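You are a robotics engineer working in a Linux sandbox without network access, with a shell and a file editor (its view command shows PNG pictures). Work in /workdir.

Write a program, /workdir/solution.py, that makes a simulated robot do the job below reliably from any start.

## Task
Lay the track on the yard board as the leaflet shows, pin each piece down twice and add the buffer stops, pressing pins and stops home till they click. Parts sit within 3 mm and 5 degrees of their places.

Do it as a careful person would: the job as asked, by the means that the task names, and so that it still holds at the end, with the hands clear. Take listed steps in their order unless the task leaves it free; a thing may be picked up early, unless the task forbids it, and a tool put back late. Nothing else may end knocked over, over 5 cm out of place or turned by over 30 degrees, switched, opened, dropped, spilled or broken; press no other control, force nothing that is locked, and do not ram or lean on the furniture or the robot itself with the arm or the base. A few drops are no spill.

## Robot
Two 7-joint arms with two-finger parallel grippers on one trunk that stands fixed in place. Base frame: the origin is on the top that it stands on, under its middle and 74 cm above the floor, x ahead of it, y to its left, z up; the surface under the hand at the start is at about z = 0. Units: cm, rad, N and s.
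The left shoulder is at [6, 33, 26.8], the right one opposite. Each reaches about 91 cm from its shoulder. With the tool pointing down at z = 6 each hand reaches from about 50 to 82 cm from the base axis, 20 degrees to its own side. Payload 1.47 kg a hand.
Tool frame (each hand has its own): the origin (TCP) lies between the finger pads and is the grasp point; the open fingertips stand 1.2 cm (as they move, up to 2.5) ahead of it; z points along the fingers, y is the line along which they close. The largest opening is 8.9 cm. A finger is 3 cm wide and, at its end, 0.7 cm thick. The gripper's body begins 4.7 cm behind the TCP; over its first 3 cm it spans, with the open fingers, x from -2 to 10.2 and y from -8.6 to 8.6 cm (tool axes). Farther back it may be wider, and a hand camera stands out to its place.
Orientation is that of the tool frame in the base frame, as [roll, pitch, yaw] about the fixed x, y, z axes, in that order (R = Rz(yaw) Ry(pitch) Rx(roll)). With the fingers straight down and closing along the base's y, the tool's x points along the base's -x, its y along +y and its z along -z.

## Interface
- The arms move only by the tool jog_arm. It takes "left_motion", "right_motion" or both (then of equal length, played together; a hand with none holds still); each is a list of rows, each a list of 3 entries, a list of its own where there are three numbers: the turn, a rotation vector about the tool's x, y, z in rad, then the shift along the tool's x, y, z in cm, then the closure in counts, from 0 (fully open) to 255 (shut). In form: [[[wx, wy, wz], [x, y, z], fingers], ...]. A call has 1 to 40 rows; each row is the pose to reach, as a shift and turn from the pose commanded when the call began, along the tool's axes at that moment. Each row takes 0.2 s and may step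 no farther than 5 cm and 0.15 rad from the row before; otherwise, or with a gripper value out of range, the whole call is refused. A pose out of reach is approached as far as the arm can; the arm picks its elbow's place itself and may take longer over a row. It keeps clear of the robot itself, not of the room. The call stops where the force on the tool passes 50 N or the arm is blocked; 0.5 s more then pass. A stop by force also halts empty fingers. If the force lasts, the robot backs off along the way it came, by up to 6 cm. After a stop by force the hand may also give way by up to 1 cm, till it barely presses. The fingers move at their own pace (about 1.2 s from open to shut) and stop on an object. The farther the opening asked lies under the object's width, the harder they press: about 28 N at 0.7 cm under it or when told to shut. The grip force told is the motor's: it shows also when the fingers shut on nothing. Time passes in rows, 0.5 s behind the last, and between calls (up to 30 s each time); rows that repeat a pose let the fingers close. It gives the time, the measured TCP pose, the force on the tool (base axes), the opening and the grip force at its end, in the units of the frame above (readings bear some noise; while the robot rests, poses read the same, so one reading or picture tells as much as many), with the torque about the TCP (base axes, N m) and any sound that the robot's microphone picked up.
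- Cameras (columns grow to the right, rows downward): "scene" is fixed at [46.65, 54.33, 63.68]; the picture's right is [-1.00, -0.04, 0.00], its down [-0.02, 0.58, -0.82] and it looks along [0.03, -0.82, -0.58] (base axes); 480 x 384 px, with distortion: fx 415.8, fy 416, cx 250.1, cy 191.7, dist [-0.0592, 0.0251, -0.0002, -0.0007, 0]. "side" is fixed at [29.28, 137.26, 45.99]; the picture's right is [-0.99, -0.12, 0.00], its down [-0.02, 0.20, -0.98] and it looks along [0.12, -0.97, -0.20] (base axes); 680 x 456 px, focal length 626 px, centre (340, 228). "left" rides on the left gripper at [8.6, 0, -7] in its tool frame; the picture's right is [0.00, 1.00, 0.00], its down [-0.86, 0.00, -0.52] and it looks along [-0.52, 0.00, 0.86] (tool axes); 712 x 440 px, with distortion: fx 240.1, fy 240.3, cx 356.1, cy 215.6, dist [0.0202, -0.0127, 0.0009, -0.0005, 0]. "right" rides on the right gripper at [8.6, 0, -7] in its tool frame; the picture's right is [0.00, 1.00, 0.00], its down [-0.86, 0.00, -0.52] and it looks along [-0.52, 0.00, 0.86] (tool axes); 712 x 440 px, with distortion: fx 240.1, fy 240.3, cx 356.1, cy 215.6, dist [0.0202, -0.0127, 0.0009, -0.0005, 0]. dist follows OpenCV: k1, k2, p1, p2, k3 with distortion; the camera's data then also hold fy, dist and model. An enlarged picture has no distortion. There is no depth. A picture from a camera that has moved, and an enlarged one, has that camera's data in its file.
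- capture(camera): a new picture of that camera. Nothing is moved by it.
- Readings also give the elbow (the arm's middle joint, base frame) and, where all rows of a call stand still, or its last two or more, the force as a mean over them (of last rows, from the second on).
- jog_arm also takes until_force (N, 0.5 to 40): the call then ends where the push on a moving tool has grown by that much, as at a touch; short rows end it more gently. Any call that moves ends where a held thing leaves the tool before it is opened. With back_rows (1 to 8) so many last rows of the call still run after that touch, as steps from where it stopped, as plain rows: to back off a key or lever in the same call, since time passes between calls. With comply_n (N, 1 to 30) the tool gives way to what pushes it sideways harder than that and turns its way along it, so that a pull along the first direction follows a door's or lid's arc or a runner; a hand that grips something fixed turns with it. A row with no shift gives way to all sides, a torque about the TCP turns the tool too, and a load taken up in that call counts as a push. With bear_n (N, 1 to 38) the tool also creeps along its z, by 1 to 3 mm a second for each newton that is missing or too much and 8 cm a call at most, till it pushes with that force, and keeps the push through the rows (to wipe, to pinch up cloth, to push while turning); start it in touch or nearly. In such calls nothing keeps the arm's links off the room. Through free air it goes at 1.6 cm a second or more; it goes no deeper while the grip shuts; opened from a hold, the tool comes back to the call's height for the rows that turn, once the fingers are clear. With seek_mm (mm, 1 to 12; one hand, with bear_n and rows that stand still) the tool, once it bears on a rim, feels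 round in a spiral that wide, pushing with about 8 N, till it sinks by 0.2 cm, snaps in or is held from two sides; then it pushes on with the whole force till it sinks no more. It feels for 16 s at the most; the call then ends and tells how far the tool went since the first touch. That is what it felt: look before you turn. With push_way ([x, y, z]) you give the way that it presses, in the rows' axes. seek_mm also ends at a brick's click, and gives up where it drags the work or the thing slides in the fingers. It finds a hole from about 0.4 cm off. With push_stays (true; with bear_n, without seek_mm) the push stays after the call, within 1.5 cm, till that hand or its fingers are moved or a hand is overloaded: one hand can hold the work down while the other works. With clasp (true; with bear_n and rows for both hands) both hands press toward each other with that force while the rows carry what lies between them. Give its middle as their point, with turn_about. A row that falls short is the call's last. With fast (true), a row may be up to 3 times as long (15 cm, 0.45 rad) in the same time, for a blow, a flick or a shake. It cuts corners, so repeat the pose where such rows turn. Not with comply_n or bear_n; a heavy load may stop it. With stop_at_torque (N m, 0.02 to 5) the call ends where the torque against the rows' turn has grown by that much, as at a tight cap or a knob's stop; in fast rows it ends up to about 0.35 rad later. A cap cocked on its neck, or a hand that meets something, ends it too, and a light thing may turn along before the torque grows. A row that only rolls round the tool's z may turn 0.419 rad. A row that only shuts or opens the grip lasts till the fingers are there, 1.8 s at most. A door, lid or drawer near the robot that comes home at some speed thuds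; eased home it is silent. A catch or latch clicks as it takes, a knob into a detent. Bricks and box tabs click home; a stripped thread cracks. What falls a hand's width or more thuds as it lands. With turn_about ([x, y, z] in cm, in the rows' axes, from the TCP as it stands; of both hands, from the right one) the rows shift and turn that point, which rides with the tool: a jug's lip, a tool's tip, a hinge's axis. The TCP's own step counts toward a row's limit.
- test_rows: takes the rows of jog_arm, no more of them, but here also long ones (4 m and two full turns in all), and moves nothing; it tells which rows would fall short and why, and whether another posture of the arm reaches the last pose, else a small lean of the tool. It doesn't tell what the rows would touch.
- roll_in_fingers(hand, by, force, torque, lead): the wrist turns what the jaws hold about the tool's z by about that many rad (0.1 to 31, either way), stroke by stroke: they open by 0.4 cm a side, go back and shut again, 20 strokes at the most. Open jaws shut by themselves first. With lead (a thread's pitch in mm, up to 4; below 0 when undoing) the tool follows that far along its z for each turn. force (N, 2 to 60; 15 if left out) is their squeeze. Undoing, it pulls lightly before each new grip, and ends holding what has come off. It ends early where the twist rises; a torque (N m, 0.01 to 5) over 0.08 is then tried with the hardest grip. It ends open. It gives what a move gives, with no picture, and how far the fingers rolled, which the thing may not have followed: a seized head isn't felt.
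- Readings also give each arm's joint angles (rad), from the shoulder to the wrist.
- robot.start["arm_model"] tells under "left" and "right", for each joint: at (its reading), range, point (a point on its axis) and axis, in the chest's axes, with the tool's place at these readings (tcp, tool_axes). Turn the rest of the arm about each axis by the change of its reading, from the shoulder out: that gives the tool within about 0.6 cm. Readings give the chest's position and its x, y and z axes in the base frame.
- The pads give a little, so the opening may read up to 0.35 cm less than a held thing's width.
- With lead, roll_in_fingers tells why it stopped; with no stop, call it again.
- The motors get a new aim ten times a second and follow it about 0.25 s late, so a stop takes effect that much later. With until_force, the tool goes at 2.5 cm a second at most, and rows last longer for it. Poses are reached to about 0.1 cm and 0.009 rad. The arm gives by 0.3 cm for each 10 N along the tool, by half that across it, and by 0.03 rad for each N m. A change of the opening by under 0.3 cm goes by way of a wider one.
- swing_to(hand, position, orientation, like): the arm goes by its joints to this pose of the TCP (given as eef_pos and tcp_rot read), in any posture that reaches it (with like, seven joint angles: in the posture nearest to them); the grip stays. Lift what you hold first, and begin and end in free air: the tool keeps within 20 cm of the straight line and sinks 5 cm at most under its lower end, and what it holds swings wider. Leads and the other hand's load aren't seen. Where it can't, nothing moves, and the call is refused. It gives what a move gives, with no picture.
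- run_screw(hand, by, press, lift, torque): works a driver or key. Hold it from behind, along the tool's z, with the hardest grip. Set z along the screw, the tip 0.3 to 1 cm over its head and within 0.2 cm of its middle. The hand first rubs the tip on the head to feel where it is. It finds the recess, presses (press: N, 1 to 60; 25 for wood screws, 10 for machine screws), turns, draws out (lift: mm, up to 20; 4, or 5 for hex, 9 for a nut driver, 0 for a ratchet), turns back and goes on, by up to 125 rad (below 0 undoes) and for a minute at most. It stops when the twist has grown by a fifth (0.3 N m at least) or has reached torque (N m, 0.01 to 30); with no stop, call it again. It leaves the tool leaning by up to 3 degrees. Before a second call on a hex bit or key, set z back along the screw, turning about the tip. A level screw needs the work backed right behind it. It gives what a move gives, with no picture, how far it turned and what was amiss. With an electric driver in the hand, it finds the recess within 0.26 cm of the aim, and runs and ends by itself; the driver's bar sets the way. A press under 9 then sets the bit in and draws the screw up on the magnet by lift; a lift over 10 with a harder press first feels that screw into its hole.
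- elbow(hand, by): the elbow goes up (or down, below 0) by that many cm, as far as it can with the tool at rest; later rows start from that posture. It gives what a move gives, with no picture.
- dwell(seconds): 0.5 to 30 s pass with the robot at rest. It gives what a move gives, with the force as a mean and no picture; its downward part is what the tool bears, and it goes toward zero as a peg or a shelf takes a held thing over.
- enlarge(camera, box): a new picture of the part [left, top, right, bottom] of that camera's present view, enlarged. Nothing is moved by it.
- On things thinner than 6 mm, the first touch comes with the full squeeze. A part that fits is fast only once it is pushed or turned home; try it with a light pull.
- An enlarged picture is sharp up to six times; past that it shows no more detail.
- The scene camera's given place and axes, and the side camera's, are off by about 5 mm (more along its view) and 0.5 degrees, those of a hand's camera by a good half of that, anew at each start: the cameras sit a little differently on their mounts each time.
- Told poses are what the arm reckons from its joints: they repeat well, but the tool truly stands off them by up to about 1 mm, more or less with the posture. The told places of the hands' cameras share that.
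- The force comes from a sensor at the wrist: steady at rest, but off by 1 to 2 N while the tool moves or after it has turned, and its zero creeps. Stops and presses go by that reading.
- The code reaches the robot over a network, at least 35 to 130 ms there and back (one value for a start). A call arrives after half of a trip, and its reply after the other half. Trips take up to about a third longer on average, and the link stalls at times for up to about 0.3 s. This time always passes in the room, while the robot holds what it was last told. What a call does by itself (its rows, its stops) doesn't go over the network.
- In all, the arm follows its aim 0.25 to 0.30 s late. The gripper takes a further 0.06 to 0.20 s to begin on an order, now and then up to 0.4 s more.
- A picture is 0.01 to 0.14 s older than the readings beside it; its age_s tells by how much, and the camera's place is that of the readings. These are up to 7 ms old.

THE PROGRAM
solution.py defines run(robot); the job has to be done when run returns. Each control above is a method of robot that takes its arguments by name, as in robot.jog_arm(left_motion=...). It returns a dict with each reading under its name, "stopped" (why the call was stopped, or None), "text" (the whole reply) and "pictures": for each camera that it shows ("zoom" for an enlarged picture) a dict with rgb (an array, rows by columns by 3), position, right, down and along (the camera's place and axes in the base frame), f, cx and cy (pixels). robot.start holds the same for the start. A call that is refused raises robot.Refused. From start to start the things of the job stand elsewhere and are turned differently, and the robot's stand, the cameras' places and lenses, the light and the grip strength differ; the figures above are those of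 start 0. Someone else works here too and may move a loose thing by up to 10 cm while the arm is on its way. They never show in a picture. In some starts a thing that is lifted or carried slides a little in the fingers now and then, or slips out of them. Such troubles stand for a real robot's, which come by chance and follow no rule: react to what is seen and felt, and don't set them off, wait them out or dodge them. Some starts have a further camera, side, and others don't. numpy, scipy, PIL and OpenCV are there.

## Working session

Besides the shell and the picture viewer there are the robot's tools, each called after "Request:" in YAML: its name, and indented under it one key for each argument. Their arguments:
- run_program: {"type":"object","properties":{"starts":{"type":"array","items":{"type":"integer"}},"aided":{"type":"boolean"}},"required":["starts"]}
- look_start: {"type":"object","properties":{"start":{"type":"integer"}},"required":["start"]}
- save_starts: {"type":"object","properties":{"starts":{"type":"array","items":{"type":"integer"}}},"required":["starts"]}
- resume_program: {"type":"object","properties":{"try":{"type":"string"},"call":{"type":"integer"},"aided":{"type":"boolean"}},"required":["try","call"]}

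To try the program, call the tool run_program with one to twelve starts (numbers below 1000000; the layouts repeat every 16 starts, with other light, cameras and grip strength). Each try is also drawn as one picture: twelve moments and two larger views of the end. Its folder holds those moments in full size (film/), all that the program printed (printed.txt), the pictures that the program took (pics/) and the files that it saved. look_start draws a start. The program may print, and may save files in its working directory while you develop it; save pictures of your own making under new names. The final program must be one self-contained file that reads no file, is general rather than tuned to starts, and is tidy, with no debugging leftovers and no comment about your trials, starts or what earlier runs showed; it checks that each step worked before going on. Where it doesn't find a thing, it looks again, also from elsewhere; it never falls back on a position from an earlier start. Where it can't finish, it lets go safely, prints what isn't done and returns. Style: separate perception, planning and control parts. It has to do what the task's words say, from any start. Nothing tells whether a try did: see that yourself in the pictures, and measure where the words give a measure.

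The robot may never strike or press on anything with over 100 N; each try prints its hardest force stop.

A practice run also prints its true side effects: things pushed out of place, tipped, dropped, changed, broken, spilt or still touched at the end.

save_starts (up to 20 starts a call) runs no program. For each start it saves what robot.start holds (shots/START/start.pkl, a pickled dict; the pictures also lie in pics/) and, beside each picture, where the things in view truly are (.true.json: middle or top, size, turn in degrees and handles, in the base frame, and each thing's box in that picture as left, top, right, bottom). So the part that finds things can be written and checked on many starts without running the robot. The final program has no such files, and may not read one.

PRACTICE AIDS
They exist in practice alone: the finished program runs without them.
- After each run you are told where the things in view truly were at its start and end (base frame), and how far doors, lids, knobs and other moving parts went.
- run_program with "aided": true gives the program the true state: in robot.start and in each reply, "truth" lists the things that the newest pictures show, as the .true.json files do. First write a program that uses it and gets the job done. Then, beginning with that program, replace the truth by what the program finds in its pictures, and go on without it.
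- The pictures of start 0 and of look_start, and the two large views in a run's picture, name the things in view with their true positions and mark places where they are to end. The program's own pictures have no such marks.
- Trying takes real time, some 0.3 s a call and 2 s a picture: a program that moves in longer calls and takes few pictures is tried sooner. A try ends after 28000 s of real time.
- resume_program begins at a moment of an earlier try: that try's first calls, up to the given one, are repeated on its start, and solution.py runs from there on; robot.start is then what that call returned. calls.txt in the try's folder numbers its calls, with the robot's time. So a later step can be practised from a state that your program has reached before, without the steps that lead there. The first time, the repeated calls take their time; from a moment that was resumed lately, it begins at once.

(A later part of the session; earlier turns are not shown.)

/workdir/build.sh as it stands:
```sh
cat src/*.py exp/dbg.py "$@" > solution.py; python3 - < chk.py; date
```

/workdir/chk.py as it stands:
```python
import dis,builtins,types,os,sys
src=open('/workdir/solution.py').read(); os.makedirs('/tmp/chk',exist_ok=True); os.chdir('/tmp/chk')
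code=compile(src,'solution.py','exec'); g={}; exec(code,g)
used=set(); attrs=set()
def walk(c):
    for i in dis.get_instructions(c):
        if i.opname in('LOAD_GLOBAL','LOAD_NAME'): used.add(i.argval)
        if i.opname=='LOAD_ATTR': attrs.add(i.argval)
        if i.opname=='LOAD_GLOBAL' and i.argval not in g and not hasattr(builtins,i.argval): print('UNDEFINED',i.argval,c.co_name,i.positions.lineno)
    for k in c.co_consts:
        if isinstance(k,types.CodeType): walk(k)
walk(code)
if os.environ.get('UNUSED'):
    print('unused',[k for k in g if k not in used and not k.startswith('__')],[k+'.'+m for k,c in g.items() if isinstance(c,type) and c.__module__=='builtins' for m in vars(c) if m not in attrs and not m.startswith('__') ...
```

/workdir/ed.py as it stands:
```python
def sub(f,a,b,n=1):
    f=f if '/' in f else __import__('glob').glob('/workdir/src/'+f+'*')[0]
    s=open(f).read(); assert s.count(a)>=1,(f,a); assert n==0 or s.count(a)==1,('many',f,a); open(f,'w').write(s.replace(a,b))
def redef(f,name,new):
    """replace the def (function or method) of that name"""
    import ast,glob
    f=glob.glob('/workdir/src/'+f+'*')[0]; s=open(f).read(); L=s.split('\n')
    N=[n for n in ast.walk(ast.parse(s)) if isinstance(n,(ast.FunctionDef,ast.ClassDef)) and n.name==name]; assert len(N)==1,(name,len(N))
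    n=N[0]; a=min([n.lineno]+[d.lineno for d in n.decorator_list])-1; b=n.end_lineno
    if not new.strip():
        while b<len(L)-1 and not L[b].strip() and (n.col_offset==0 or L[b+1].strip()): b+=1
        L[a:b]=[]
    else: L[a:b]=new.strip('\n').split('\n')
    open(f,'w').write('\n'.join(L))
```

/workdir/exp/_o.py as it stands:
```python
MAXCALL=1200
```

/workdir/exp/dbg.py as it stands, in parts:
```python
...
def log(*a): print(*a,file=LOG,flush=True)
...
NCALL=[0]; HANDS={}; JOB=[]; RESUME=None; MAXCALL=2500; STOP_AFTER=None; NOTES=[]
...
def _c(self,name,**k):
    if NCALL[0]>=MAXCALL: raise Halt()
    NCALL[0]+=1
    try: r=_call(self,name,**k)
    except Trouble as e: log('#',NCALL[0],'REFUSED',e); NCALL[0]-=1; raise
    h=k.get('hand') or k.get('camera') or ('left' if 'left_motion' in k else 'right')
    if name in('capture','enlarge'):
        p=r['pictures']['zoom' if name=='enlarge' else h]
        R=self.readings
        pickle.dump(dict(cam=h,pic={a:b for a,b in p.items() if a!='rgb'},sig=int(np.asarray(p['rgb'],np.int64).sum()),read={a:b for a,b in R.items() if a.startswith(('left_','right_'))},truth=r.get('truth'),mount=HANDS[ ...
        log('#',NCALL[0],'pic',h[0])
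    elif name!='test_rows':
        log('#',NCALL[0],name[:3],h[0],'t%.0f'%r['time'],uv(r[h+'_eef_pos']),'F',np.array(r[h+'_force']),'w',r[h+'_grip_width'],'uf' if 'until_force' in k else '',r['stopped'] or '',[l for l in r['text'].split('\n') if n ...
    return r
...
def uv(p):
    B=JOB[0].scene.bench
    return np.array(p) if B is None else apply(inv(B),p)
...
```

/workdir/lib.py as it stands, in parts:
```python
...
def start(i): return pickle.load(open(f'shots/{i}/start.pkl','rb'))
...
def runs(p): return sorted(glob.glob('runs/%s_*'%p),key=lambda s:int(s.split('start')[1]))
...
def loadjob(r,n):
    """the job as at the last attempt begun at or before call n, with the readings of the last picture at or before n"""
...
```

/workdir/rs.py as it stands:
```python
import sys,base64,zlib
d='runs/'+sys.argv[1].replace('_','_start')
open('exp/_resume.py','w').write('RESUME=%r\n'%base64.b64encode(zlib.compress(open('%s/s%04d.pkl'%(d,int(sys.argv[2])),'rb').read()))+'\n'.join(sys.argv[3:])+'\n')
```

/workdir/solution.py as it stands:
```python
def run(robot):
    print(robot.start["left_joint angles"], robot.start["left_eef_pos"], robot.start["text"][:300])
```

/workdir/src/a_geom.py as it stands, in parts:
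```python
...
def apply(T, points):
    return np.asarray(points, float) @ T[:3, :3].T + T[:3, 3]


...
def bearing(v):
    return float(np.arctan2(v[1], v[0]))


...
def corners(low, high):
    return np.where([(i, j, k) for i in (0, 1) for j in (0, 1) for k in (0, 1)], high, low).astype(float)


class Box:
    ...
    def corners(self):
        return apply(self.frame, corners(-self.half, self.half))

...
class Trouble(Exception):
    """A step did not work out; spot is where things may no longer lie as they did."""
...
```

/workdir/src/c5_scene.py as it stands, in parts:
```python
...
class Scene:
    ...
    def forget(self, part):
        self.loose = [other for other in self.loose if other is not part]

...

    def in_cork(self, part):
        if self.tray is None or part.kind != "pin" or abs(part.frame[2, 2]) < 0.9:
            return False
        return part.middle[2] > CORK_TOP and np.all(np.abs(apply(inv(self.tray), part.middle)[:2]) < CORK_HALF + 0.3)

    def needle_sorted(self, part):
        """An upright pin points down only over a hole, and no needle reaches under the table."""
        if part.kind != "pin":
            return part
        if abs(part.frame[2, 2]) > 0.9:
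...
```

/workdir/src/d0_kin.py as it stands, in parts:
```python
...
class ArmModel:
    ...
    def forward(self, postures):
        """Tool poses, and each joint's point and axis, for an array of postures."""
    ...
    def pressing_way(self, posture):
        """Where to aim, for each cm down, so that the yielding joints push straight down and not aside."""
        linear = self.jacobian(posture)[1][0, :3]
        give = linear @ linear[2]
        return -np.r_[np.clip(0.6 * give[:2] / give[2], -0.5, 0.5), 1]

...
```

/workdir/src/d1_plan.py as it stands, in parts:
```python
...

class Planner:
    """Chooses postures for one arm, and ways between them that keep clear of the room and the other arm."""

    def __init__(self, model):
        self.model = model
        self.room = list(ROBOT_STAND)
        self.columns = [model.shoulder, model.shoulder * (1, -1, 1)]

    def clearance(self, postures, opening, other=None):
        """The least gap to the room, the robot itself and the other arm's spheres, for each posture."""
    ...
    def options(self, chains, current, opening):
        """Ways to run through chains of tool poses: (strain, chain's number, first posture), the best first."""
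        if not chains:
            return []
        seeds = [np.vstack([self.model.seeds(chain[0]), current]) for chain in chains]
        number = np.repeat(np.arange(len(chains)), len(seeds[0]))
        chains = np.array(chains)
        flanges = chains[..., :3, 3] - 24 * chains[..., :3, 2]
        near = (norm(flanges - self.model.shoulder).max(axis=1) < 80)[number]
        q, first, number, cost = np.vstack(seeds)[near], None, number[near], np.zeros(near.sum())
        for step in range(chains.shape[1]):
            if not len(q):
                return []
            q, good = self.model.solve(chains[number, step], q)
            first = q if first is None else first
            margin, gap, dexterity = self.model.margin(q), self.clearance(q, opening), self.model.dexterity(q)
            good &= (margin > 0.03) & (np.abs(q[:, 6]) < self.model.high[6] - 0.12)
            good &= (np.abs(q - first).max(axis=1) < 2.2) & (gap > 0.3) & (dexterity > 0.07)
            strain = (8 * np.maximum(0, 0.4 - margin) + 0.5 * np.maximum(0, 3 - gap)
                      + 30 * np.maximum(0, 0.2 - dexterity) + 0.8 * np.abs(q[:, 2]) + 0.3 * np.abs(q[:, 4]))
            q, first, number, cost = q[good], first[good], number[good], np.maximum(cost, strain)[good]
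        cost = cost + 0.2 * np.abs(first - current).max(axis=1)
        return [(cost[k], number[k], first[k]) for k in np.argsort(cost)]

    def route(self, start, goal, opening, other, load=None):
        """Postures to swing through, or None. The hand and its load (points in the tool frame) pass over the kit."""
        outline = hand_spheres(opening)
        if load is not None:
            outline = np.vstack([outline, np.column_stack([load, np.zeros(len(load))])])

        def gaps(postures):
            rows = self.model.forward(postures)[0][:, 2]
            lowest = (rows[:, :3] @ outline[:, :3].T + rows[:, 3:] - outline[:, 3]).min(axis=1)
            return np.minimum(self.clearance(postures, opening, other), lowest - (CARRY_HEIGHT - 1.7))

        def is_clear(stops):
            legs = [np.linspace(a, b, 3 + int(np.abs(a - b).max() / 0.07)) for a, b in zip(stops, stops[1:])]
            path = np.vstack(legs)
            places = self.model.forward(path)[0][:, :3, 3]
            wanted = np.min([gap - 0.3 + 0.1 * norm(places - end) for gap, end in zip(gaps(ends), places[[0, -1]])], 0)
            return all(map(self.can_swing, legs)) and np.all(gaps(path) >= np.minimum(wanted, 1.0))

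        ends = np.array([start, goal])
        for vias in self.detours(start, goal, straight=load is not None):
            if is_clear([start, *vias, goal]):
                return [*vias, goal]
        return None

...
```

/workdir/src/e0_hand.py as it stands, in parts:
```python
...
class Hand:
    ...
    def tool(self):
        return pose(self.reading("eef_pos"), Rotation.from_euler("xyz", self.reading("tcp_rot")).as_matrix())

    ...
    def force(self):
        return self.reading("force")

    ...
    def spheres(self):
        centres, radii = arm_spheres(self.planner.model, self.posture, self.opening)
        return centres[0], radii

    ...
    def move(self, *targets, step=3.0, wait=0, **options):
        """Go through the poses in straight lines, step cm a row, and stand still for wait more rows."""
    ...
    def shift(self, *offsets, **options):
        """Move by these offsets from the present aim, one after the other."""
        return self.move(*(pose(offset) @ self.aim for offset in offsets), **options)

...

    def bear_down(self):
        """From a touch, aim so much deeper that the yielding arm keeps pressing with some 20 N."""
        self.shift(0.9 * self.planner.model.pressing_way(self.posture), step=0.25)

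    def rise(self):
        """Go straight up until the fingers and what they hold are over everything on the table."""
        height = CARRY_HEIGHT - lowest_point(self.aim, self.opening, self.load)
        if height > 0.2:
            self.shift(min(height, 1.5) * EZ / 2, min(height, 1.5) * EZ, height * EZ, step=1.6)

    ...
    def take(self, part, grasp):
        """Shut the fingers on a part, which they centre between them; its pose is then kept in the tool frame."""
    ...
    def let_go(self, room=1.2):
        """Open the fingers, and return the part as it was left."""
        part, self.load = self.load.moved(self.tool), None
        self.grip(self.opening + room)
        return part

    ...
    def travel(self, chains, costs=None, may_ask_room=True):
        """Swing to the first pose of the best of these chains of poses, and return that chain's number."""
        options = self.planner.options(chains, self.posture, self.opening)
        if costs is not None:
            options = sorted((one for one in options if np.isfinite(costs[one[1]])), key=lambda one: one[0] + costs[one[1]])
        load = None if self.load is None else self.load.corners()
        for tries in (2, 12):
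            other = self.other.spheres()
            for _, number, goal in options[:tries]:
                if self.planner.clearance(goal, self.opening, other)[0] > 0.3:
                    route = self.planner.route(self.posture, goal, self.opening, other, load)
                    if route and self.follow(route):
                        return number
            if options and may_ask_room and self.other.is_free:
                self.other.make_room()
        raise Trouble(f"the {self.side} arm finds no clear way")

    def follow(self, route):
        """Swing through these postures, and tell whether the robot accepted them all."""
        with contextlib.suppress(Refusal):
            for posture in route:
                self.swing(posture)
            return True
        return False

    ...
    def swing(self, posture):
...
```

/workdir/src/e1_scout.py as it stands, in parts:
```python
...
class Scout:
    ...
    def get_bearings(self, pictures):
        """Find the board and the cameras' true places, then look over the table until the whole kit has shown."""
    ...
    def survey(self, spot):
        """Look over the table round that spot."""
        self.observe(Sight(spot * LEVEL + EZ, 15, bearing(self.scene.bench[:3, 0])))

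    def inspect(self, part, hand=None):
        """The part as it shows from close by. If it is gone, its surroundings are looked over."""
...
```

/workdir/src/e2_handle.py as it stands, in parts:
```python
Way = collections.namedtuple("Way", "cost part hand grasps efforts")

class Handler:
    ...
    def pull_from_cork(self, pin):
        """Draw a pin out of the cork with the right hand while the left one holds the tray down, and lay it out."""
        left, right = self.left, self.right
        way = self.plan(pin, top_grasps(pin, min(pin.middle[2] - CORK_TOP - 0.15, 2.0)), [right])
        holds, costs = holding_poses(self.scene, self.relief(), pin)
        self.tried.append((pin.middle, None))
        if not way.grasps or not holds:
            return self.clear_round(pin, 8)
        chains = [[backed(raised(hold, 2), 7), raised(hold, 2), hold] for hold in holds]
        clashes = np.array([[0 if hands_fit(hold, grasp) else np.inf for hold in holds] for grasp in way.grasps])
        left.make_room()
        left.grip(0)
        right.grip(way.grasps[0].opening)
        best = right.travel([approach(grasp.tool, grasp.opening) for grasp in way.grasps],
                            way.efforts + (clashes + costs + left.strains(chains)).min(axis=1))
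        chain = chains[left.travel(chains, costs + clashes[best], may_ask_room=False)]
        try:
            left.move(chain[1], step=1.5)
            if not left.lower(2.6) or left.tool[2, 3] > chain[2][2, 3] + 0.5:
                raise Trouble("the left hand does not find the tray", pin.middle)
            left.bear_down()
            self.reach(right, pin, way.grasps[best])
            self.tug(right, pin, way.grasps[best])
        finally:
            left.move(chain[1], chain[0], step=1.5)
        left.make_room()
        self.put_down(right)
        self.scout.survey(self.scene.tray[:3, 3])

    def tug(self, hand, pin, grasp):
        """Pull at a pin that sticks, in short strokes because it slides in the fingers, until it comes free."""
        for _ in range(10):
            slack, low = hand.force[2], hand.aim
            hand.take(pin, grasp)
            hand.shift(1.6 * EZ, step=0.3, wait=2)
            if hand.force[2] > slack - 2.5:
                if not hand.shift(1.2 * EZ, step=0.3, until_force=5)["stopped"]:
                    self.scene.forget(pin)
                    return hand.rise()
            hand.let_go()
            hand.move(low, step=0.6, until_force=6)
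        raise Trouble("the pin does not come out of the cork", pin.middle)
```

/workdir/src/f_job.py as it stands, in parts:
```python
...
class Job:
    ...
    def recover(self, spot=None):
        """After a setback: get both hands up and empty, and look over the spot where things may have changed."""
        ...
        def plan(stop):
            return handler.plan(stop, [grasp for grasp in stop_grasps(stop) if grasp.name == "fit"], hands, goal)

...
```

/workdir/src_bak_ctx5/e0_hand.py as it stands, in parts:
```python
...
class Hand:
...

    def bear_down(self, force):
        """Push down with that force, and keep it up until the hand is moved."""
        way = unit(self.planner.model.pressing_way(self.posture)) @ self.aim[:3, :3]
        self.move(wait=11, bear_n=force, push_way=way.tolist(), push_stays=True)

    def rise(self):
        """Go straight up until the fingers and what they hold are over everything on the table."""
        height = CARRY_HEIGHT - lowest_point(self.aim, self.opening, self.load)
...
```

Request:
resume_program:
  try: "030_start58"
  call: 76

```text
start 58: the program ran to its end; ended at 142 s after 0 calls; force stops 1, the hardest at 50 N; side effects: yard board is still touched; yard pin2 is still touched; picture: runs/031_start58/film.png
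truly, at the start (base frame, cm): yard board middle [36.8, -31.1, 1.6], turned 135.0 degrees; ballasted track point middle [41.2, -10.3, 1.8], turned 135.0 degrees; ballasted straight track middle [75.5, -37.3, 1.8], turned 135.0 degrees; ballasted straight track middle [61.9, -23.5, 1.8], turned 135.0 degrees; ballasted curved track middle [56.9, -28.4, 1.8], turned 135.0 degrees; ballasted straight track middle [70.5, -42.2, 1.8], turned 135.0 degrees; push pin middle [33.7, 10.6, 0.6], turned 46.0 degrees; push pin middle [16.1, -5.1, 0.6], turned -26.0 degrees; push pin middle [27.8, 11.4, 1.3], turned -161.0 degrees; push pin middle [13.0, -0.7, 0.6], turned 156.0 degrees; push pin middle [40.0, 2.2, 0.6], turned 114.0 degrees; push pin middle [53.0, -9.8, 0.6], turned 79.0 degrees; push pin middle [36.1, 9.8, 0.6], turned -119.0 degrees; push pin middle [49.0, -4.4, 0.6], turned 78.0 degrees; push pin middle [34.3, -13.0, 1.2], turned 129.0 degrees; push pin middle [17.6, 7.0, 1.2], turned 141.0 degrees
truly, at the end (base frame, cm): yard board middle [36.8, -31.1, 1.6], turned 135.0 degrees; ballasted track point middle [50.5, -42.2, 2.6], turned 135.0 degrees; ballasted straight track middle [75.5, -37.3, 1.8], turned 135.0 degrees; ballasted straight track middle [61.9, -23.5, 1.8], turned 135.0 degrees; ballasted curved track middle [56.9, -28.4, 1.8], turned 135.0 degrees; ballasted straight track middle [70.5, -42.2, 1.8], turned 135.0 degrees; push pin middle [33.7, 10.6, 0.6], turned 46.0 degrees; push pin middle [26.6, -12.6, 4.3], turned 12.0 degrees; push pin middle [27.8, 11.4, 1.3], turned -161.0 degrees; push pin middle [13.0, -0.7, 0.6], turned 156.0 degrees; push pin middle [40.0, 2.1, 0.6], turned 112.0 degrees; push pin middle [53.0, -9.8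, 0.6], turned 79.0 degrees; push pin middle [36.1, 9.8, 0.6], turned -119.0 degrees; push pin middle [49.0, -4.4, 0.6], turned 78.0 degrees; push pin middle [34.3, -13.0, 1.2], turned 129.0 degrees; push pin middle [17.6, 7.0, 1.2], turned 141.0 degrees
[0.173, 0.421, 1.021, 2.508, 0.927, -0.143, 1.665] [26.61, -9.98, 5.03] time: 142.2
left_eef_pos: [26.61, -9.98, 5.03]
left_tcp_rot: [3.119, 0.532, 1.545]
left_force: [0.1, 1.3, 0.8]
left_torque: [-0.04, 0.02, 0.0]
left_grip_width: 0.11
left_grip_force: 23.4
left_joint angles: [0.173, 0.421, 1.021, 2.508, 0.927, -0.143, 1.665]
left_elbow: [19.5, 26.08, 52.39]
right_eef_
```

```bash
cd /workdir && python3 - <<'E'
from lib import *
J=loadjob('030_58',74); L=J.left; M=L.planner.model
a=np.array([0.119,0.001,1.044,2.542,0.77,0.325,1.83]); q=np.array([0.173, 0.421, 1.021, 2.508, 0.927, -0.143, 1.665])
for b in ([0.123,0.659,1.175,2.448,0.867,-0.582,1.933],[ 0.181,0.57,1.078,2.479,0.742,-0.522,2.104]):
    P=np.linspace(a,b,7); print(J.uv(M.forward(P)[0][:,:3,3]).round(1).tolist())
print(J.uv(M.forward(q)[0][0][:3,3]))
E
```

```text
[[25.3, -6.5, 10.6], [23.3, -5.9, 10.3], [21.5, -5.7, 10.0], [19.9, -5.7, 9.7], [18.7, -6.0, 9.3], [17.7, -6.5, 8.9], [17.0, -7.4, 8.3]]
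[[25.3, -6.5, 10.6], [23.4, -6.3, 10.3], [21.7, -6.2, 10.0], [20.2, -6.3, 9.6], [18.9, -6.5, 9.2], [17.8, -6.9, 8.8], [17.0, -7.4, 8.3]]
[22.117 -7.708  4.96 ]
```

```bash
cd /workdir && python3 - <<'E'
from ed import *
sub('exp/dbg.py',"    NCALL[0]+=1\n    try:","    NCALL[0]+=1\n    q0=self.readings.get('%s_joint angles'%k.get('hand'))\n    try:")
sub('exp/dbg.py',"    if name in('capture','enlarge'):\n","    if name=='swing_to': print(NCALL[0],h,*q0,*np.round(k['like'],3),*r[h+'_joint angles'],file=open('swings.txt','a'))\n    if name in('capture','enlarge'):\n")
E
grep STEP runs/030_start58/log.txt | head -3; n=$(grep STEP runs/030_start58/log.txt | sed -n 2p | awk '{print $4}'); python3 rs.py 030_58 $n "MAXCALL=77"; sh build.sh exp/_resume.py
```

```text
STEP 0 call 33
STEP 1 call 64
STEP 1 call 82
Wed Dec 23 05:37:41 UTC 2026
```

Request:
resume_program:
  try: "030_start58"
  call: 64
  aided: true

```text
start 58: the program ran to its end; ended at 142 s after 13 calls; force stops 1, the hardest at 50 N; side effects: yard pin2 is still touched; picture: runs/032_start58/film.png
truly, at the start (base frame, cm): yard board middle [36.8, -31.1, 1.6], turned 135.0 degrees; ballasted track point middle [41.2, -10.3, 1.8], turned 135.0 degrees; ballasted straight track middle [75.5, -37.3, 1.8], turned 135.0 degrees; ballasted straight track middle [61.9, -23.5, 1.8], turned 135.0 degrees; ballasted curved track middle [56.9, -28.4, 1.8], turned 135.0 degrees; ballasted straight track middle [70.5, -42.2, 1.8], turned 135.0 degrees; push pin middle [33.7, 10.6, 0.6], turned 46.0 degrees; push pin middle [16.1, -5.1, 0.6], turned -26.0 degrees; push pin middle [27.8, 11.4, 1.3], turned -161.0 degrees; push pin middle [13.0, -0.7, 0.6], turned 156.0 degrees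; push pin middle [40.0, 2.2, 0.6], turned 114.0 degrees; push pin middle [53.0, -9.8, 0.6], turned 79.0 degrees; push pin middle [36.1, 9.8, 0.6], turned -119.0 degrees; push pin middle [49.0, -4.4, 0.6], turned 78.0 degrees; push pin middle [34.3, -13.0, 1.2], turned 129.0 degrees; push pin middle [17.6, 7.0, 1.2], turned 141.0 degrees
truly, at the end (base frame, cm): yard board middle [36.8, -31.1, 1.6], turned 135.0 degrees; ballasted track point middle [50.5, -42.2, 2.6], turned 135.0 degrees; ballasted straight track middle [75.5, -37.3, 1.8], turned 135.0 degrees; ballasted straight track middle [61.9, -23.5, 1.8], turned 135.0 degrees; ballasted curved track middle [56.9, -28.4, 1.8], turned 135.0 degrees; ballasted straight track middle [70.5, -42.2, 1.8], turned 135.0 degrees; push pin middle [33.7, 10.6, 0.6], turned 46.0 degrees; push pin middle [26.5, -12.8, 8.5], turned 14.0 degrees; push pin middle [27.8, 11.4, 1.3], turned -161.0 degrees; push pin middle [13.0, -0.7, 0.6], turned 156.0 degrees; push pin middle [40.0, 2.1, 0.6], turned 112.0 degrees; push pin middle [53.0, -9.8, 0.6], turned 79.0 degrees; push pin middle [36.1, 9.8, 0.6], turned -119.0 degrees; push pin middle [49.0, -4.4, 0.6], turned 78.0 degrees; push pin middle [34.3, -13.0, 1.2], turned 129.0 degrees; push pin middle [17.6, 7.0, 1.2], turned 141.0 degrees
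halted
77 calls 1 troubles
```

```bash
cd /workdir && tail -2 runs/032_start58/swings.txt; W=120 ./lg 032_58 74 76
```

```text
75 left 1.23 -0.051 0.051 2.557 0.003 0.637 2.396 0.246 0.001 0.919 2.545 0.715 0.322 1.875 1.18 0.002 -0.016 2.543 0.719 0.321 1.868
76 left 1.18 0.002 -0.016 2.543 0.719 0.321 1.868 0.124 0.659 1.174 2.448 0.865 -0.582 1.935 0.15 0.445 1.049 2.505 0.944 -0.166 1.656
# 74 jog l t136 [33.68 -5.59  8.73] F [-0.2  0.  -0.1] w 0.11   
> hand_over  left right
# 75 swi l t138 [25.33 -6.58 10.46] F [0.  0.2 0. ] w 0.11   
# 76 swi l t141 [22.04 -7.58  4.99] F [ 0.  -0.4  0.3] w 0.11  stopped (left hand): the force on the tool passed its lim
!! 76 hand_over the left arm's swing ended early: stopped (left hand): the force on the tool passed its limit at 50 N (t
> recover  None
```

```bash
cd /workdir && python3 - <<'E'
from ed import *
sub('e0','''        load = None if self.load is None else self.load.corners()
        for tries in (2, 12):
            other = self.other.spheres()
            for _, number, goal in options[:tries]:
                if self.planner.clearance(goal, self.opening, other)[0] > 0.3:
                    route = self.planner.route(self.posture, goal, self.opening, other, load)
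                    if route and self.follow(route):
                        return number
''','''        for tries in (2, 12):
            for _, number, goal in options[:tries]:
                if self.planner.clearance(goal, self.opening, self.other.spheres())[0] > 0.3 and self.get_to(goal):
                    return number
''')
redef('e0','follow','''
    def get_to(self, goal):
        """Swing to that posture, planning anew wherever the arm ends a leg in another posture than was asked.

        Tells whether it got there.
        """
        load, route = None if self.load is None else self.load.corners(), []
        with contextlib.suppress(Refusal):
            for _ in range(10):
                route = route or self.planner.route(self.posture, goal, self.opening, self.other.spheres(), load)
                if not route:
                    break
                self.swing(route[0])
                if len(route) == 1:
                    return True
                route = route[1:] if np.abs(self.posture - route[0]).max() < 0.08 else []
        return False
''')
sub('d1','''            if is_clear([start, *vias, goal]):''','''            if all(map(is_definite, vias)) and is_clear([start, *vias, goal]):''')
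sub('d1','''class Planner:''','''def is_definite(postures):
    """With the upper arm upright its twist is not fixed by the tool's pose, and the robot takes it out."""
    return (np.abs(postures[..., 1]) > 0.06) | (np.abs(postures[..., 2]) < 0.15)


class Planner:''')
sub('d1','''(gap > 0.3) & (dexterity > 0.07)''','''(gap > 0.3) & (dexterity > 0.07) & is_definite(first)''')
redef('e0','bear_down','''
    def bear_down(self, force):
        """From a touch, aim so much deeper that the yielding arm keeps pressing with about that force."""
        way, wanted = self.planner.model.pressing_way(self.posture), self.force[2] + force
        for _ in range(3):
            self.shift(way * min((wanted - self.force[2]) / 20, 1.0), step=0.25, wait=2)
''')
sub('e2','left.bear_down()','left.bear_down(26)')
redef('e2','tug','''
    def tug(self, hand, pin, grasp):
        """Ease a pin out by a light, lasting pull. It creeps in the fingers too, so they take a new hold now and then."""
        low = hand.aim
        for _ in range(6):
            slack, pull = hand.force[2], 0
            hand.take(pin, grasp)
            for _ in range(24):
                hand.shift(min((CORK_PULL - pull) / 25, 0.35) * EZ, step=0.1, wait=30 if pull > 2.5 else 2)
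                pull, risen = slack - hand.force[2], hand.tool[2, 3] - low[2, 3]
                if risen > 2.6 and pull < 2.5:
                    self.scene.forget(pin)
                    return hand.rise()
                if risen > 1.1 and pull > 2.5:
                    break
            hand.shift(-pull / 25 * EZ, step=0.1)
            hand.let_go()
            hand.move(low, step=0.6, until_force=6)
        raise Trouble("the pin does not come out of the cork", pin.middle)
''')
sub('e2','''Way = collections''','''CORK_PULL = 12
Way = collections''')
sub('e2','''        left, right = self.left, self.right
        way = self.plan(pin, top''','''        left, right = self.left, self.right
        self.scout.survey(self.scene.tray[:3, 3])
        pin = self.scout.inspect(pin)
        way = self.plan(pin, top''')
redef('c5','in_cork','''
    def in_cork(self, part):
        """Whether it is a pin that stands at the height of the cork and near it, for the tray may have shifted."""
        def over(frame, half):
            return frame is not None and np.all(np.abs(apply(inv(frame), part.middle)[:2]) < half)

        upright = part.kind == "pin" and abs(part.frame[2, 2]) > 0.9 and part.middle[2] > CORK_TOP
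        return upright and over(self.tray, CORK_HALF + 4) and not over(self.board, BOARD_HALF)
''')
E
cat > exp/e13.py <<'E'
def _work(self):
    self.scout.get_bearings(self.link.robot.start["pictures"])
    H=self.handler; sc=self.scene
    for k in range(4):
        pins=[p for p in sc.loose if sc.in_cork(p)]
        log('TRAY',uv(sc.tray[:3,3]),bearing(sc.tray[:3,0]@sc.bench[:3,:3])/DEG)
        if not pins: break
        try: H.pull_from_cork(pins[0])
        except Trouble as e: self.recover(e.spot)
Job.work=_work
E
sh build.sh exp/e13.py
```

```text
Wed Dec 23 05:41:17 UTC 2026
```

Request:
run_program:
  starts: [53,60,28]
  aided: true

```text
start 53: the program ran to its end; ended at 219 s after 86 calls; force stops 0; side effects: none; picture: runs/033_start53/film.png
truly, at the start (base frame, cm): yard board middle [47.4, -41.7, 1.6], turned 135.0 degrees; ballasted track point middle [51.8, -20.9, 1.8], turned 135.0 degrees; ballasted straight track middle [85.3, -47.9, 1.8], turned 132.0 degrees; ballasted straight track middle [72.3, -33.5, 1.8], turned 132.0 degrees; ballasted curved track middle [67.1, -38.2, 1.8], turned 132.0 degrees; ballasted straight track middle [80.1, -52.6, 1.8], turned 132.0 degrees; push pin middle [44.5, -25.5, 0.6], turned 59.0 degrees; push pin middle [32.7, 3.7, 0.6], turned -16.0 degrees; push pin middle [42.8, 1.7, 0.6], turned 16.0 degrees; push pin middle [50.8, -27.8, 1.2], turned -161.0 degrees; push pin middle [27.5, -13.6, 0.6], turned 144.0 degrees; push pin middle [52.9, -7.2, 0.6], turned -120.0 degrees; push pin middle [36.9, -3.3, 1.2], turned 45.0 degrees; push pin middle [41.1, -20.0, 0.7], turned -46.0 degrees; push pin middle [37.1, -13.4, 2.5], turned 153.0 degrees; push pin middle [20.3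, -9.5, 0.6], turned 104.0 degrees
truly, at the end (base frame, cm): yard board middle [47.4, -41.7, 1.6], turned 135.0 degrees; ballasted track point middle [51.5, -20.7, 1.8], turned 135.0 degrees; ballasted straight track middle [85.3, -47.9, 1.8], turned 132.0 degrees; ballasted straight track middle [72.3, -33.5, 1.8], turned 132.0 degrees; ballasted curved track middle [67.1, -38.2, 1.8], turned 132.0 degrees; ballasted straight track middle [80.1, -52.6, 1.8], turned 132.0 degrees; push pin middle [44.5, -25.5, 0.6], turned 59.0 degrees; push pin middle [32.3, 3.8, 0.6], turned -17.0 degrees; push pin middle [42.8, 1.7, 0.6], turned 16.0 degrees; push pin middle [50.5, -27.6, 1.2], turned -161.0 degrees; push pin middle [27.5, -13.6, 0.6], turned 144.0 degrees; push pin middle [52.9, -7.2, 0.6], turned -120.0 degrees; push pin middle [36.7, -3.0, 1.2], turned 45.0 degrees; push pin middle [40.8, -19.8, 0.7], turned -42.0 degrees; push pin middle [23.6, 3.1, 0.6], turned 54.0 degrees; push pin middle [20.3, -9.5, 0.6], turned 104.0 degrees
Not done: 1 x point, 10 x pin, 3 x straight, 1 x curve, 2 x stop
86 calls 0 troubles

start 60: the program ran to its end; ended at 441 s after 174 calls; force stops 0; side effects: none; picture: runs/033_start60/film.png
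truly, at the start (base frame, cm): yard board middle [47.4, -41.7, 1.6], turned 135.0 degrees; ballasted track point middle [51.8, -20.9, 1.8], turned 135.0 degrees; ballasted straight track middle [85.4, -48.5, 1.8], turned 131.0 degrees; ballasted straight track middle [72.7, -33.8, 1.8], turned 131.0 degrees; ballasted curved track middle [67.4, -38.4, 1.8], turned 131.0 degrees; ballasted straight track middle [80.2, -53.1, 1.8], turned 131.0 degrees; push pin middle [47.6, -2.1, 0.6], turned 67.0 degrees; push pin middle [45.7, 0.1, 0.6], turned -64.0 degrees; push pin middle [49.5, -28.1, 1.2], turned 53.0 degrees; push pin middle [30.2, -4.3, 2.5], turned 18.0 degrees; push pin middle [21.1, -4.6, 0.6], turned -48.0 degrees; push pin middle [24.7, 6.1, 0.6], turned -10.0 degrees; push pin middle [48.3, -24.7, 1.2], turned -31.0 degrees; push pin middle [36.6, -13.9, 2.5], turned -117.0 degrees; push pin middle [39.1, -0.5, 1.5], turned 135.0 degrees; push pin middle [39.9, -3.4, 1.2], turned -11.0 degrees
truly, at the end (base frame, cm): yard board middle [47.4, -41.7, 1.6], turned 135.0 degrees; ballasted track point middle [51.4, -20.3, 1.8], turned 135.0 degrees; ballasted straight track middle [85.4, -48.5, 1.8], turned 131.0 degrees; ballasted straight track middle [72.7, -33.8, 1.8], turned 131.0 degrees; ballasted curved track middle [67.4, -38.4, 1.8], turned 131.0 degrees; ballasted straight track middle [80.2, -53.1, 1.8], turned 131.0 degrees; push pin middle [47.6, -2.1, 0.6], turned 67.0 degrees; push pin middle [45.7, 0.1, 0.6], turned -64.0 degrees; push pin middle [49.1, -27.5, 1.2], turned 53.0 degrees; push pin middle [21.4, 2.1, 0.6], turned -134.0 degrees; push pin middle [21.1, -4.6, 0.6], turned -48.0 degrees; push pin middle [24.7, 6.1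, 0.6], turned -10.0 degrees; push pin middle [47.9, -24.1, 1.2], turned -31.0 degrees; push pin middle [24.0, -7.6, 0.6], turned -178.0 degrees; push pin middle [38.6, 0.1, 1.5], turned 135.0 degrees; push pin middle [39.5, -2.8, 1.2], turned -11.0 degrees
Not done: 1 x point, 10 x pin, 3 x straight, 1 x curve, 2 x stop
174 calls 0 troubles

start 28: the program ran to its end; ended at 239 s after 100 calls; force stops 0; side effects: none; picture: runs/033_start28/film.png
truly, at the start (base frame, cm): yard board middle [47.4, -41.7, 1.6], turned 135.0 degrees; ballasted track point middle [51.8, -20.9, 1.8], turned 135.0 degrees; ballasted straight track middle [85.4, -48.5, 1.8], turned 131.0 degrees; ballasted straight track middle [72.7, -33.8, 1.8], turned 131.0 degrees; ballasted curved track middle [67.4, -38.4, 1.8], turned 131.0 degrees; ballasted straight track middle [80.2, -53.1, 1.8], turned 131.0 degrees; push pin middle [47.6, -2.1, 0.6], turned 67.0 degrees; push pin middle [45.7, 0.1, 0.6], turned -64.0 degrees; push pin middle [49.5, -28.1, 1.2], turned 53.0 degrees; push pin middle [30.2, -4.3, 2.5], turned 18.0 degrees; push pin middle [21.1, -4.6, 0.6], turned -48.0 degrees; push pin middle [24.7, 6.1, 0.6], turned -10.0 degrees; push pin middle [48.3, -24.7, 1.2], turned -31.0 degrees; push pin middle [36.6, -13.9, 2.5], turned -117.0 degrees; push pin middle [39.1, -0.5, 1.5], turned 135.0 degrees; push pin middle [39.9, -3.4, 1.2], turned -11.0 degrees
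truly, at the end (base frame, cm): yard board middle [47.4, -41.7, 1.6], turned 135.0 degrees; ballasted track point middle [51.8, -20.6, 1.8], turned 135.0 degrees; ballasted straight track middle [85.4, -48.5, 1.8], turned 131.0 degrees; ballasted straight track middle [72.7, -33.8, 1.8], turned 131.0 degrees; ballasted curved track middle [67.4, -38.4, 1.8], turned 131.0 degrees; ballasted straight track middle [80.2, -53.1, 1.8], turned 131.0 degrees; push pin middle [47.6, -2.1, 0.6], turned 67.0 degrees; push pin middle [45.7, 0.1, 0.6], turned -64.0 degrees; push pin middle [49.5, -27.8, 1.2], turned 54.0 degrees; push pin middle [21.3, 1.4, 0.6], turned -124.0 degrees; push pin middle [21.1, -4.6, 0.6], turned -48.0 degrees; push pin middle [24.7, 6.1, 0.6], turned -10.0 degrees; push pin middle [48.3, -24.5, 1.2], turned -30.0 degrees; push pin middle [35.3, -15.5, 0.6], turned -44.0 degrees; push pin middle [38.9, -0.2, 1.5], turned 135.0 degrees; push pin middle [39.8, -3.2, 1.2], turned -10.0 degrees
Not done: 1 x point, 10 x pin, 3 x straight, 1 x curve, 2 x stop
100 calls 0 troubles
```

```bash
cd /workdir && python3 - <<'E'
from lib import *
import re
for d in runs('033'):
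    ev=[]; on=False
    for l in open(d+'/log.txt'):
        if l.startswith('> tug'): on=True; ev.append('\n  TUG L%.0f'%lf)
        elif l.startswith(('>','TRAY')): on=False
        if l.startswith('TRAY'): ev.append(l.strip()[:34])
        m=re.match(r'# (\d+) jog (.) t\d+ \[(.*?)\] F \[(.*?)\] w (\S+)',l)
        if m:
            F=np.array(m[4].split(),float)
            if m[2]=='l': lf=F[2]
            elif on: ev.append('%.0f@%.1f'%(-F[2],float(m[3].split()[2])) if float(m[5])<2 else '|')
    print(d,*ev)
    S=np.array([l.split()[2:] for l in open(d+'/swings.txt')],float); dev=np.abs(S[:,7:14]-S[:,14:]).max(1)
    print(len(S),'swings; dev>0.05:',[(S[k,8],S[k,9],dev[k].round(2)) for k in np.flatnonzero(dev>.05)])
E
W=140 ./lg 033_28 | tail -22
```

```text
runs/033_start28 TRAY [ 31.14 -14.87   0.  ] -0.009 
  TUG L27 -1@5.1 2@5.2 2@5.5 3@5.9 2@6.3 10@6.4 0@6.4 | | -0@5.1 0@5.3 2@5.5 5@5.9 -0@6.3 5@6.5 2@6.5 | | -0@5.0 8@5.0 12@5.2 9@5.3 9@5.5 9@5.6 -0@6.0 0@6.3 -0@6.7 0@7.0 0@7.3 1@7.7 -0@10.2 TRAY [ 31.3  -14.94   0.  ] 0.3209
19 swings; dev>0.05: [(np.float64(-0.059), np.float64(-0.131), np.float64(0.11)), (np.float64(-0.696), np.float64(-0.203), np.float64(0.06)), (np.float64(-0.995), np.float64(-0.438), np.float64(0.07)), (np.float64(-0.427), np.float64(-0.005), np.float64(0.06)), (np.float64(-0.063), np.float64(0.066), np.float64(0.12)), (np.float64(0.709), np.float64(-0.08), np.float64(0.05)), (np.float64(-0.03), np.float64(0.042), np.float64(0.06)), (np.float64(0.126), np.float64(-0.016), np.float64(0.11))]
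runs/033_start53 TRAY [ 31.06 -14.86   0.  ] -0.000 
  TUG L26 -0@5.1 7@5.1 8@5.2 11@5.3 9@5.5 9@5.6 9@5.8 9@5.9 9@6.0 7@6.2 0@6.6 -0@6.9 -0@7.3 0@7.6 -0@8.0 0@10.2 TRAY [ 31.42 -14.8    0.  ] -0.124
20 swings; dev>0.05: [(np.float64(-0.071), np.float64(-0.134), np.float64(0.15)), (np.float64(-0.691), np.float64(-0.206), np.float64(0.06)), (np.float64(0.114), np.float64(0.031), np.float64(0.06))]
runs/033_start60 TRAY [ 30.98 -15.05   0.  ] -0.056 
  TUG L27 -0@5.1 7@5.1 11@5.3 8@5.4 9@5.5 9@5.7 9@5.8 8@5.9 9@6.1 9@6.2 -0@6.2 | | 0@5.2 8@5.2 4@5.4 -0@5.9 -0@6.3 -0@6.6 0@7.0 -0@7.3 -0@7.6 0@8.0 -0@10.3 TRAY [ 31.18 -15.01   0.  ] 0.5420 TRAY [ 31.16 -15.     0.  ] 0.5390 
  TUG L25 -0@5.1 8@5.1 9@5.3 10@5.4 7@5.5 9@5.7 10@5.8 7@5.9 9@6.0 9@6.2 1@6.2 | | -0@5.1 7@5.1 -0@5.6 -0@6.0 0@6.3 -0@6.7 0@7.0 -0@7.4 0@7.7 0@10.4 TRAY [ 31.68 -15.04   0.  ] 0.1758
36 swings; dev>0.05: [(np.float64(0.802), np.float64(-0.054), np.float64(0.05)), (np.float64(-0.061), np.float64(-0.132), np.float64(0.12)), (np.float64(0.347), np.float64(-0.032), np.float64(0.05)), (np.float64(-0.687), np.float64(-0.209), np.float64(0.06)), (np.float64(0.707), np.float64(-0.08), np.float64(0.05)), (np.float64(-0.031), np.float64(0.113), np.float64(0.05)), (np.float64(-0.381), np.float64(0.053), np.float64(0.06)), (np.float64(0.126), np.float64(0.061), np.float64(0.13)), (np.float64(-0.03), np.float64(0.091), np.float64(0.14)), (np.float64(-0.047), np.float64(-0.15), np.float64(0.27))]
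> observe  [-32. -13.   1.] r20
PAIR 19 21 x [79.25, -55.1, 1.0] 20 cpu1.6 straight(-31.21,-15.00,2.15|-4,0) straight(-31.72,-21.98,2.15|-4,0) doubts NOTRAY 
> observe  [ -6. -13.   1.] r20
PAIR 23 25 x [60.83, -36.75, 1.0] 20 cpu3.5 pin(7.48,-11.17,1.19|6,7) pin(11.19,-11.87,1.20|-77,0) curve(-11.86,-16.45,2.15|7,0) straight(-1
> observe  [ 20. -13.   1.] r20
PAIR 27 29 x [42.41, -18.39, 1.0] 20 cpu6.7 pin(27.28,-11.97,3.39|0,-90) pin(38.66,-14.27,3.28|0,-90) stop(34.96,-5.47,2.00|151,0) pin(7.47,
> observe  [ 46. -13.   1.] r20
PAIR 33 35 x [24.0, -0.04, 1.0] 20 cpu6.7 pin(38.69,-14.38,3.49|0,-90) stop(34.95,-5.56,2.00|151,0) stop(41.91,-21.80,2.00|-133,0) pin(35.11
TRAY [ 31.14 -14.87   0.  ] -0.009132767980301888
> pull_from_cork  pin(38.69,-14.38,3.49|0,-90)
> observe  [ 31.1 -14.9   1. ] r15
PAIR 37 39 x [35.85, -9.21, 1.0] 15 cpu7.0 pin(38.62,-14.34,3.31|0,-90) stop(34.95,-5.52,2.00|151,0) stop(41.91,-21.82,2.00|-133,0) pin(27.3
> inspect  pin(38.69,-14.38,3.49|0,-90)
> observe  [ 38.7 -14.4   3.5] r5 None pin(38.69,-14.38,3.49|0,-90)
PAIR 41 43 x [30.15, -4.22, 3.49] 5 cpu1.4 pin(38.61,-14.38,3.34|0,-90) doubts tray 
> tug  right pin(38.61,-14.38,3.34|0,-90) 
> put_down  right
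> observe  [ 31.1 -14.8   1. ] r15
PAIR 97 99 x [35.85, -9.25, 1.0] 15 cpu5.6 stop(34.94,-5.54,2.00|151,0) stop(41.94,-21.85,2.00|-133,0) pin(35.32,-22.71,1.46|-90,0) pin(48.2
TRAY [ 31.3  -14.94   0.  ] 0.3209174073119276
> stand_clear 
> recover 
```

```bash
cd /workdir && sh build.sh exp/_o.py
```

```text
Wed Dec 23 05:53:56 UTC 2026
```

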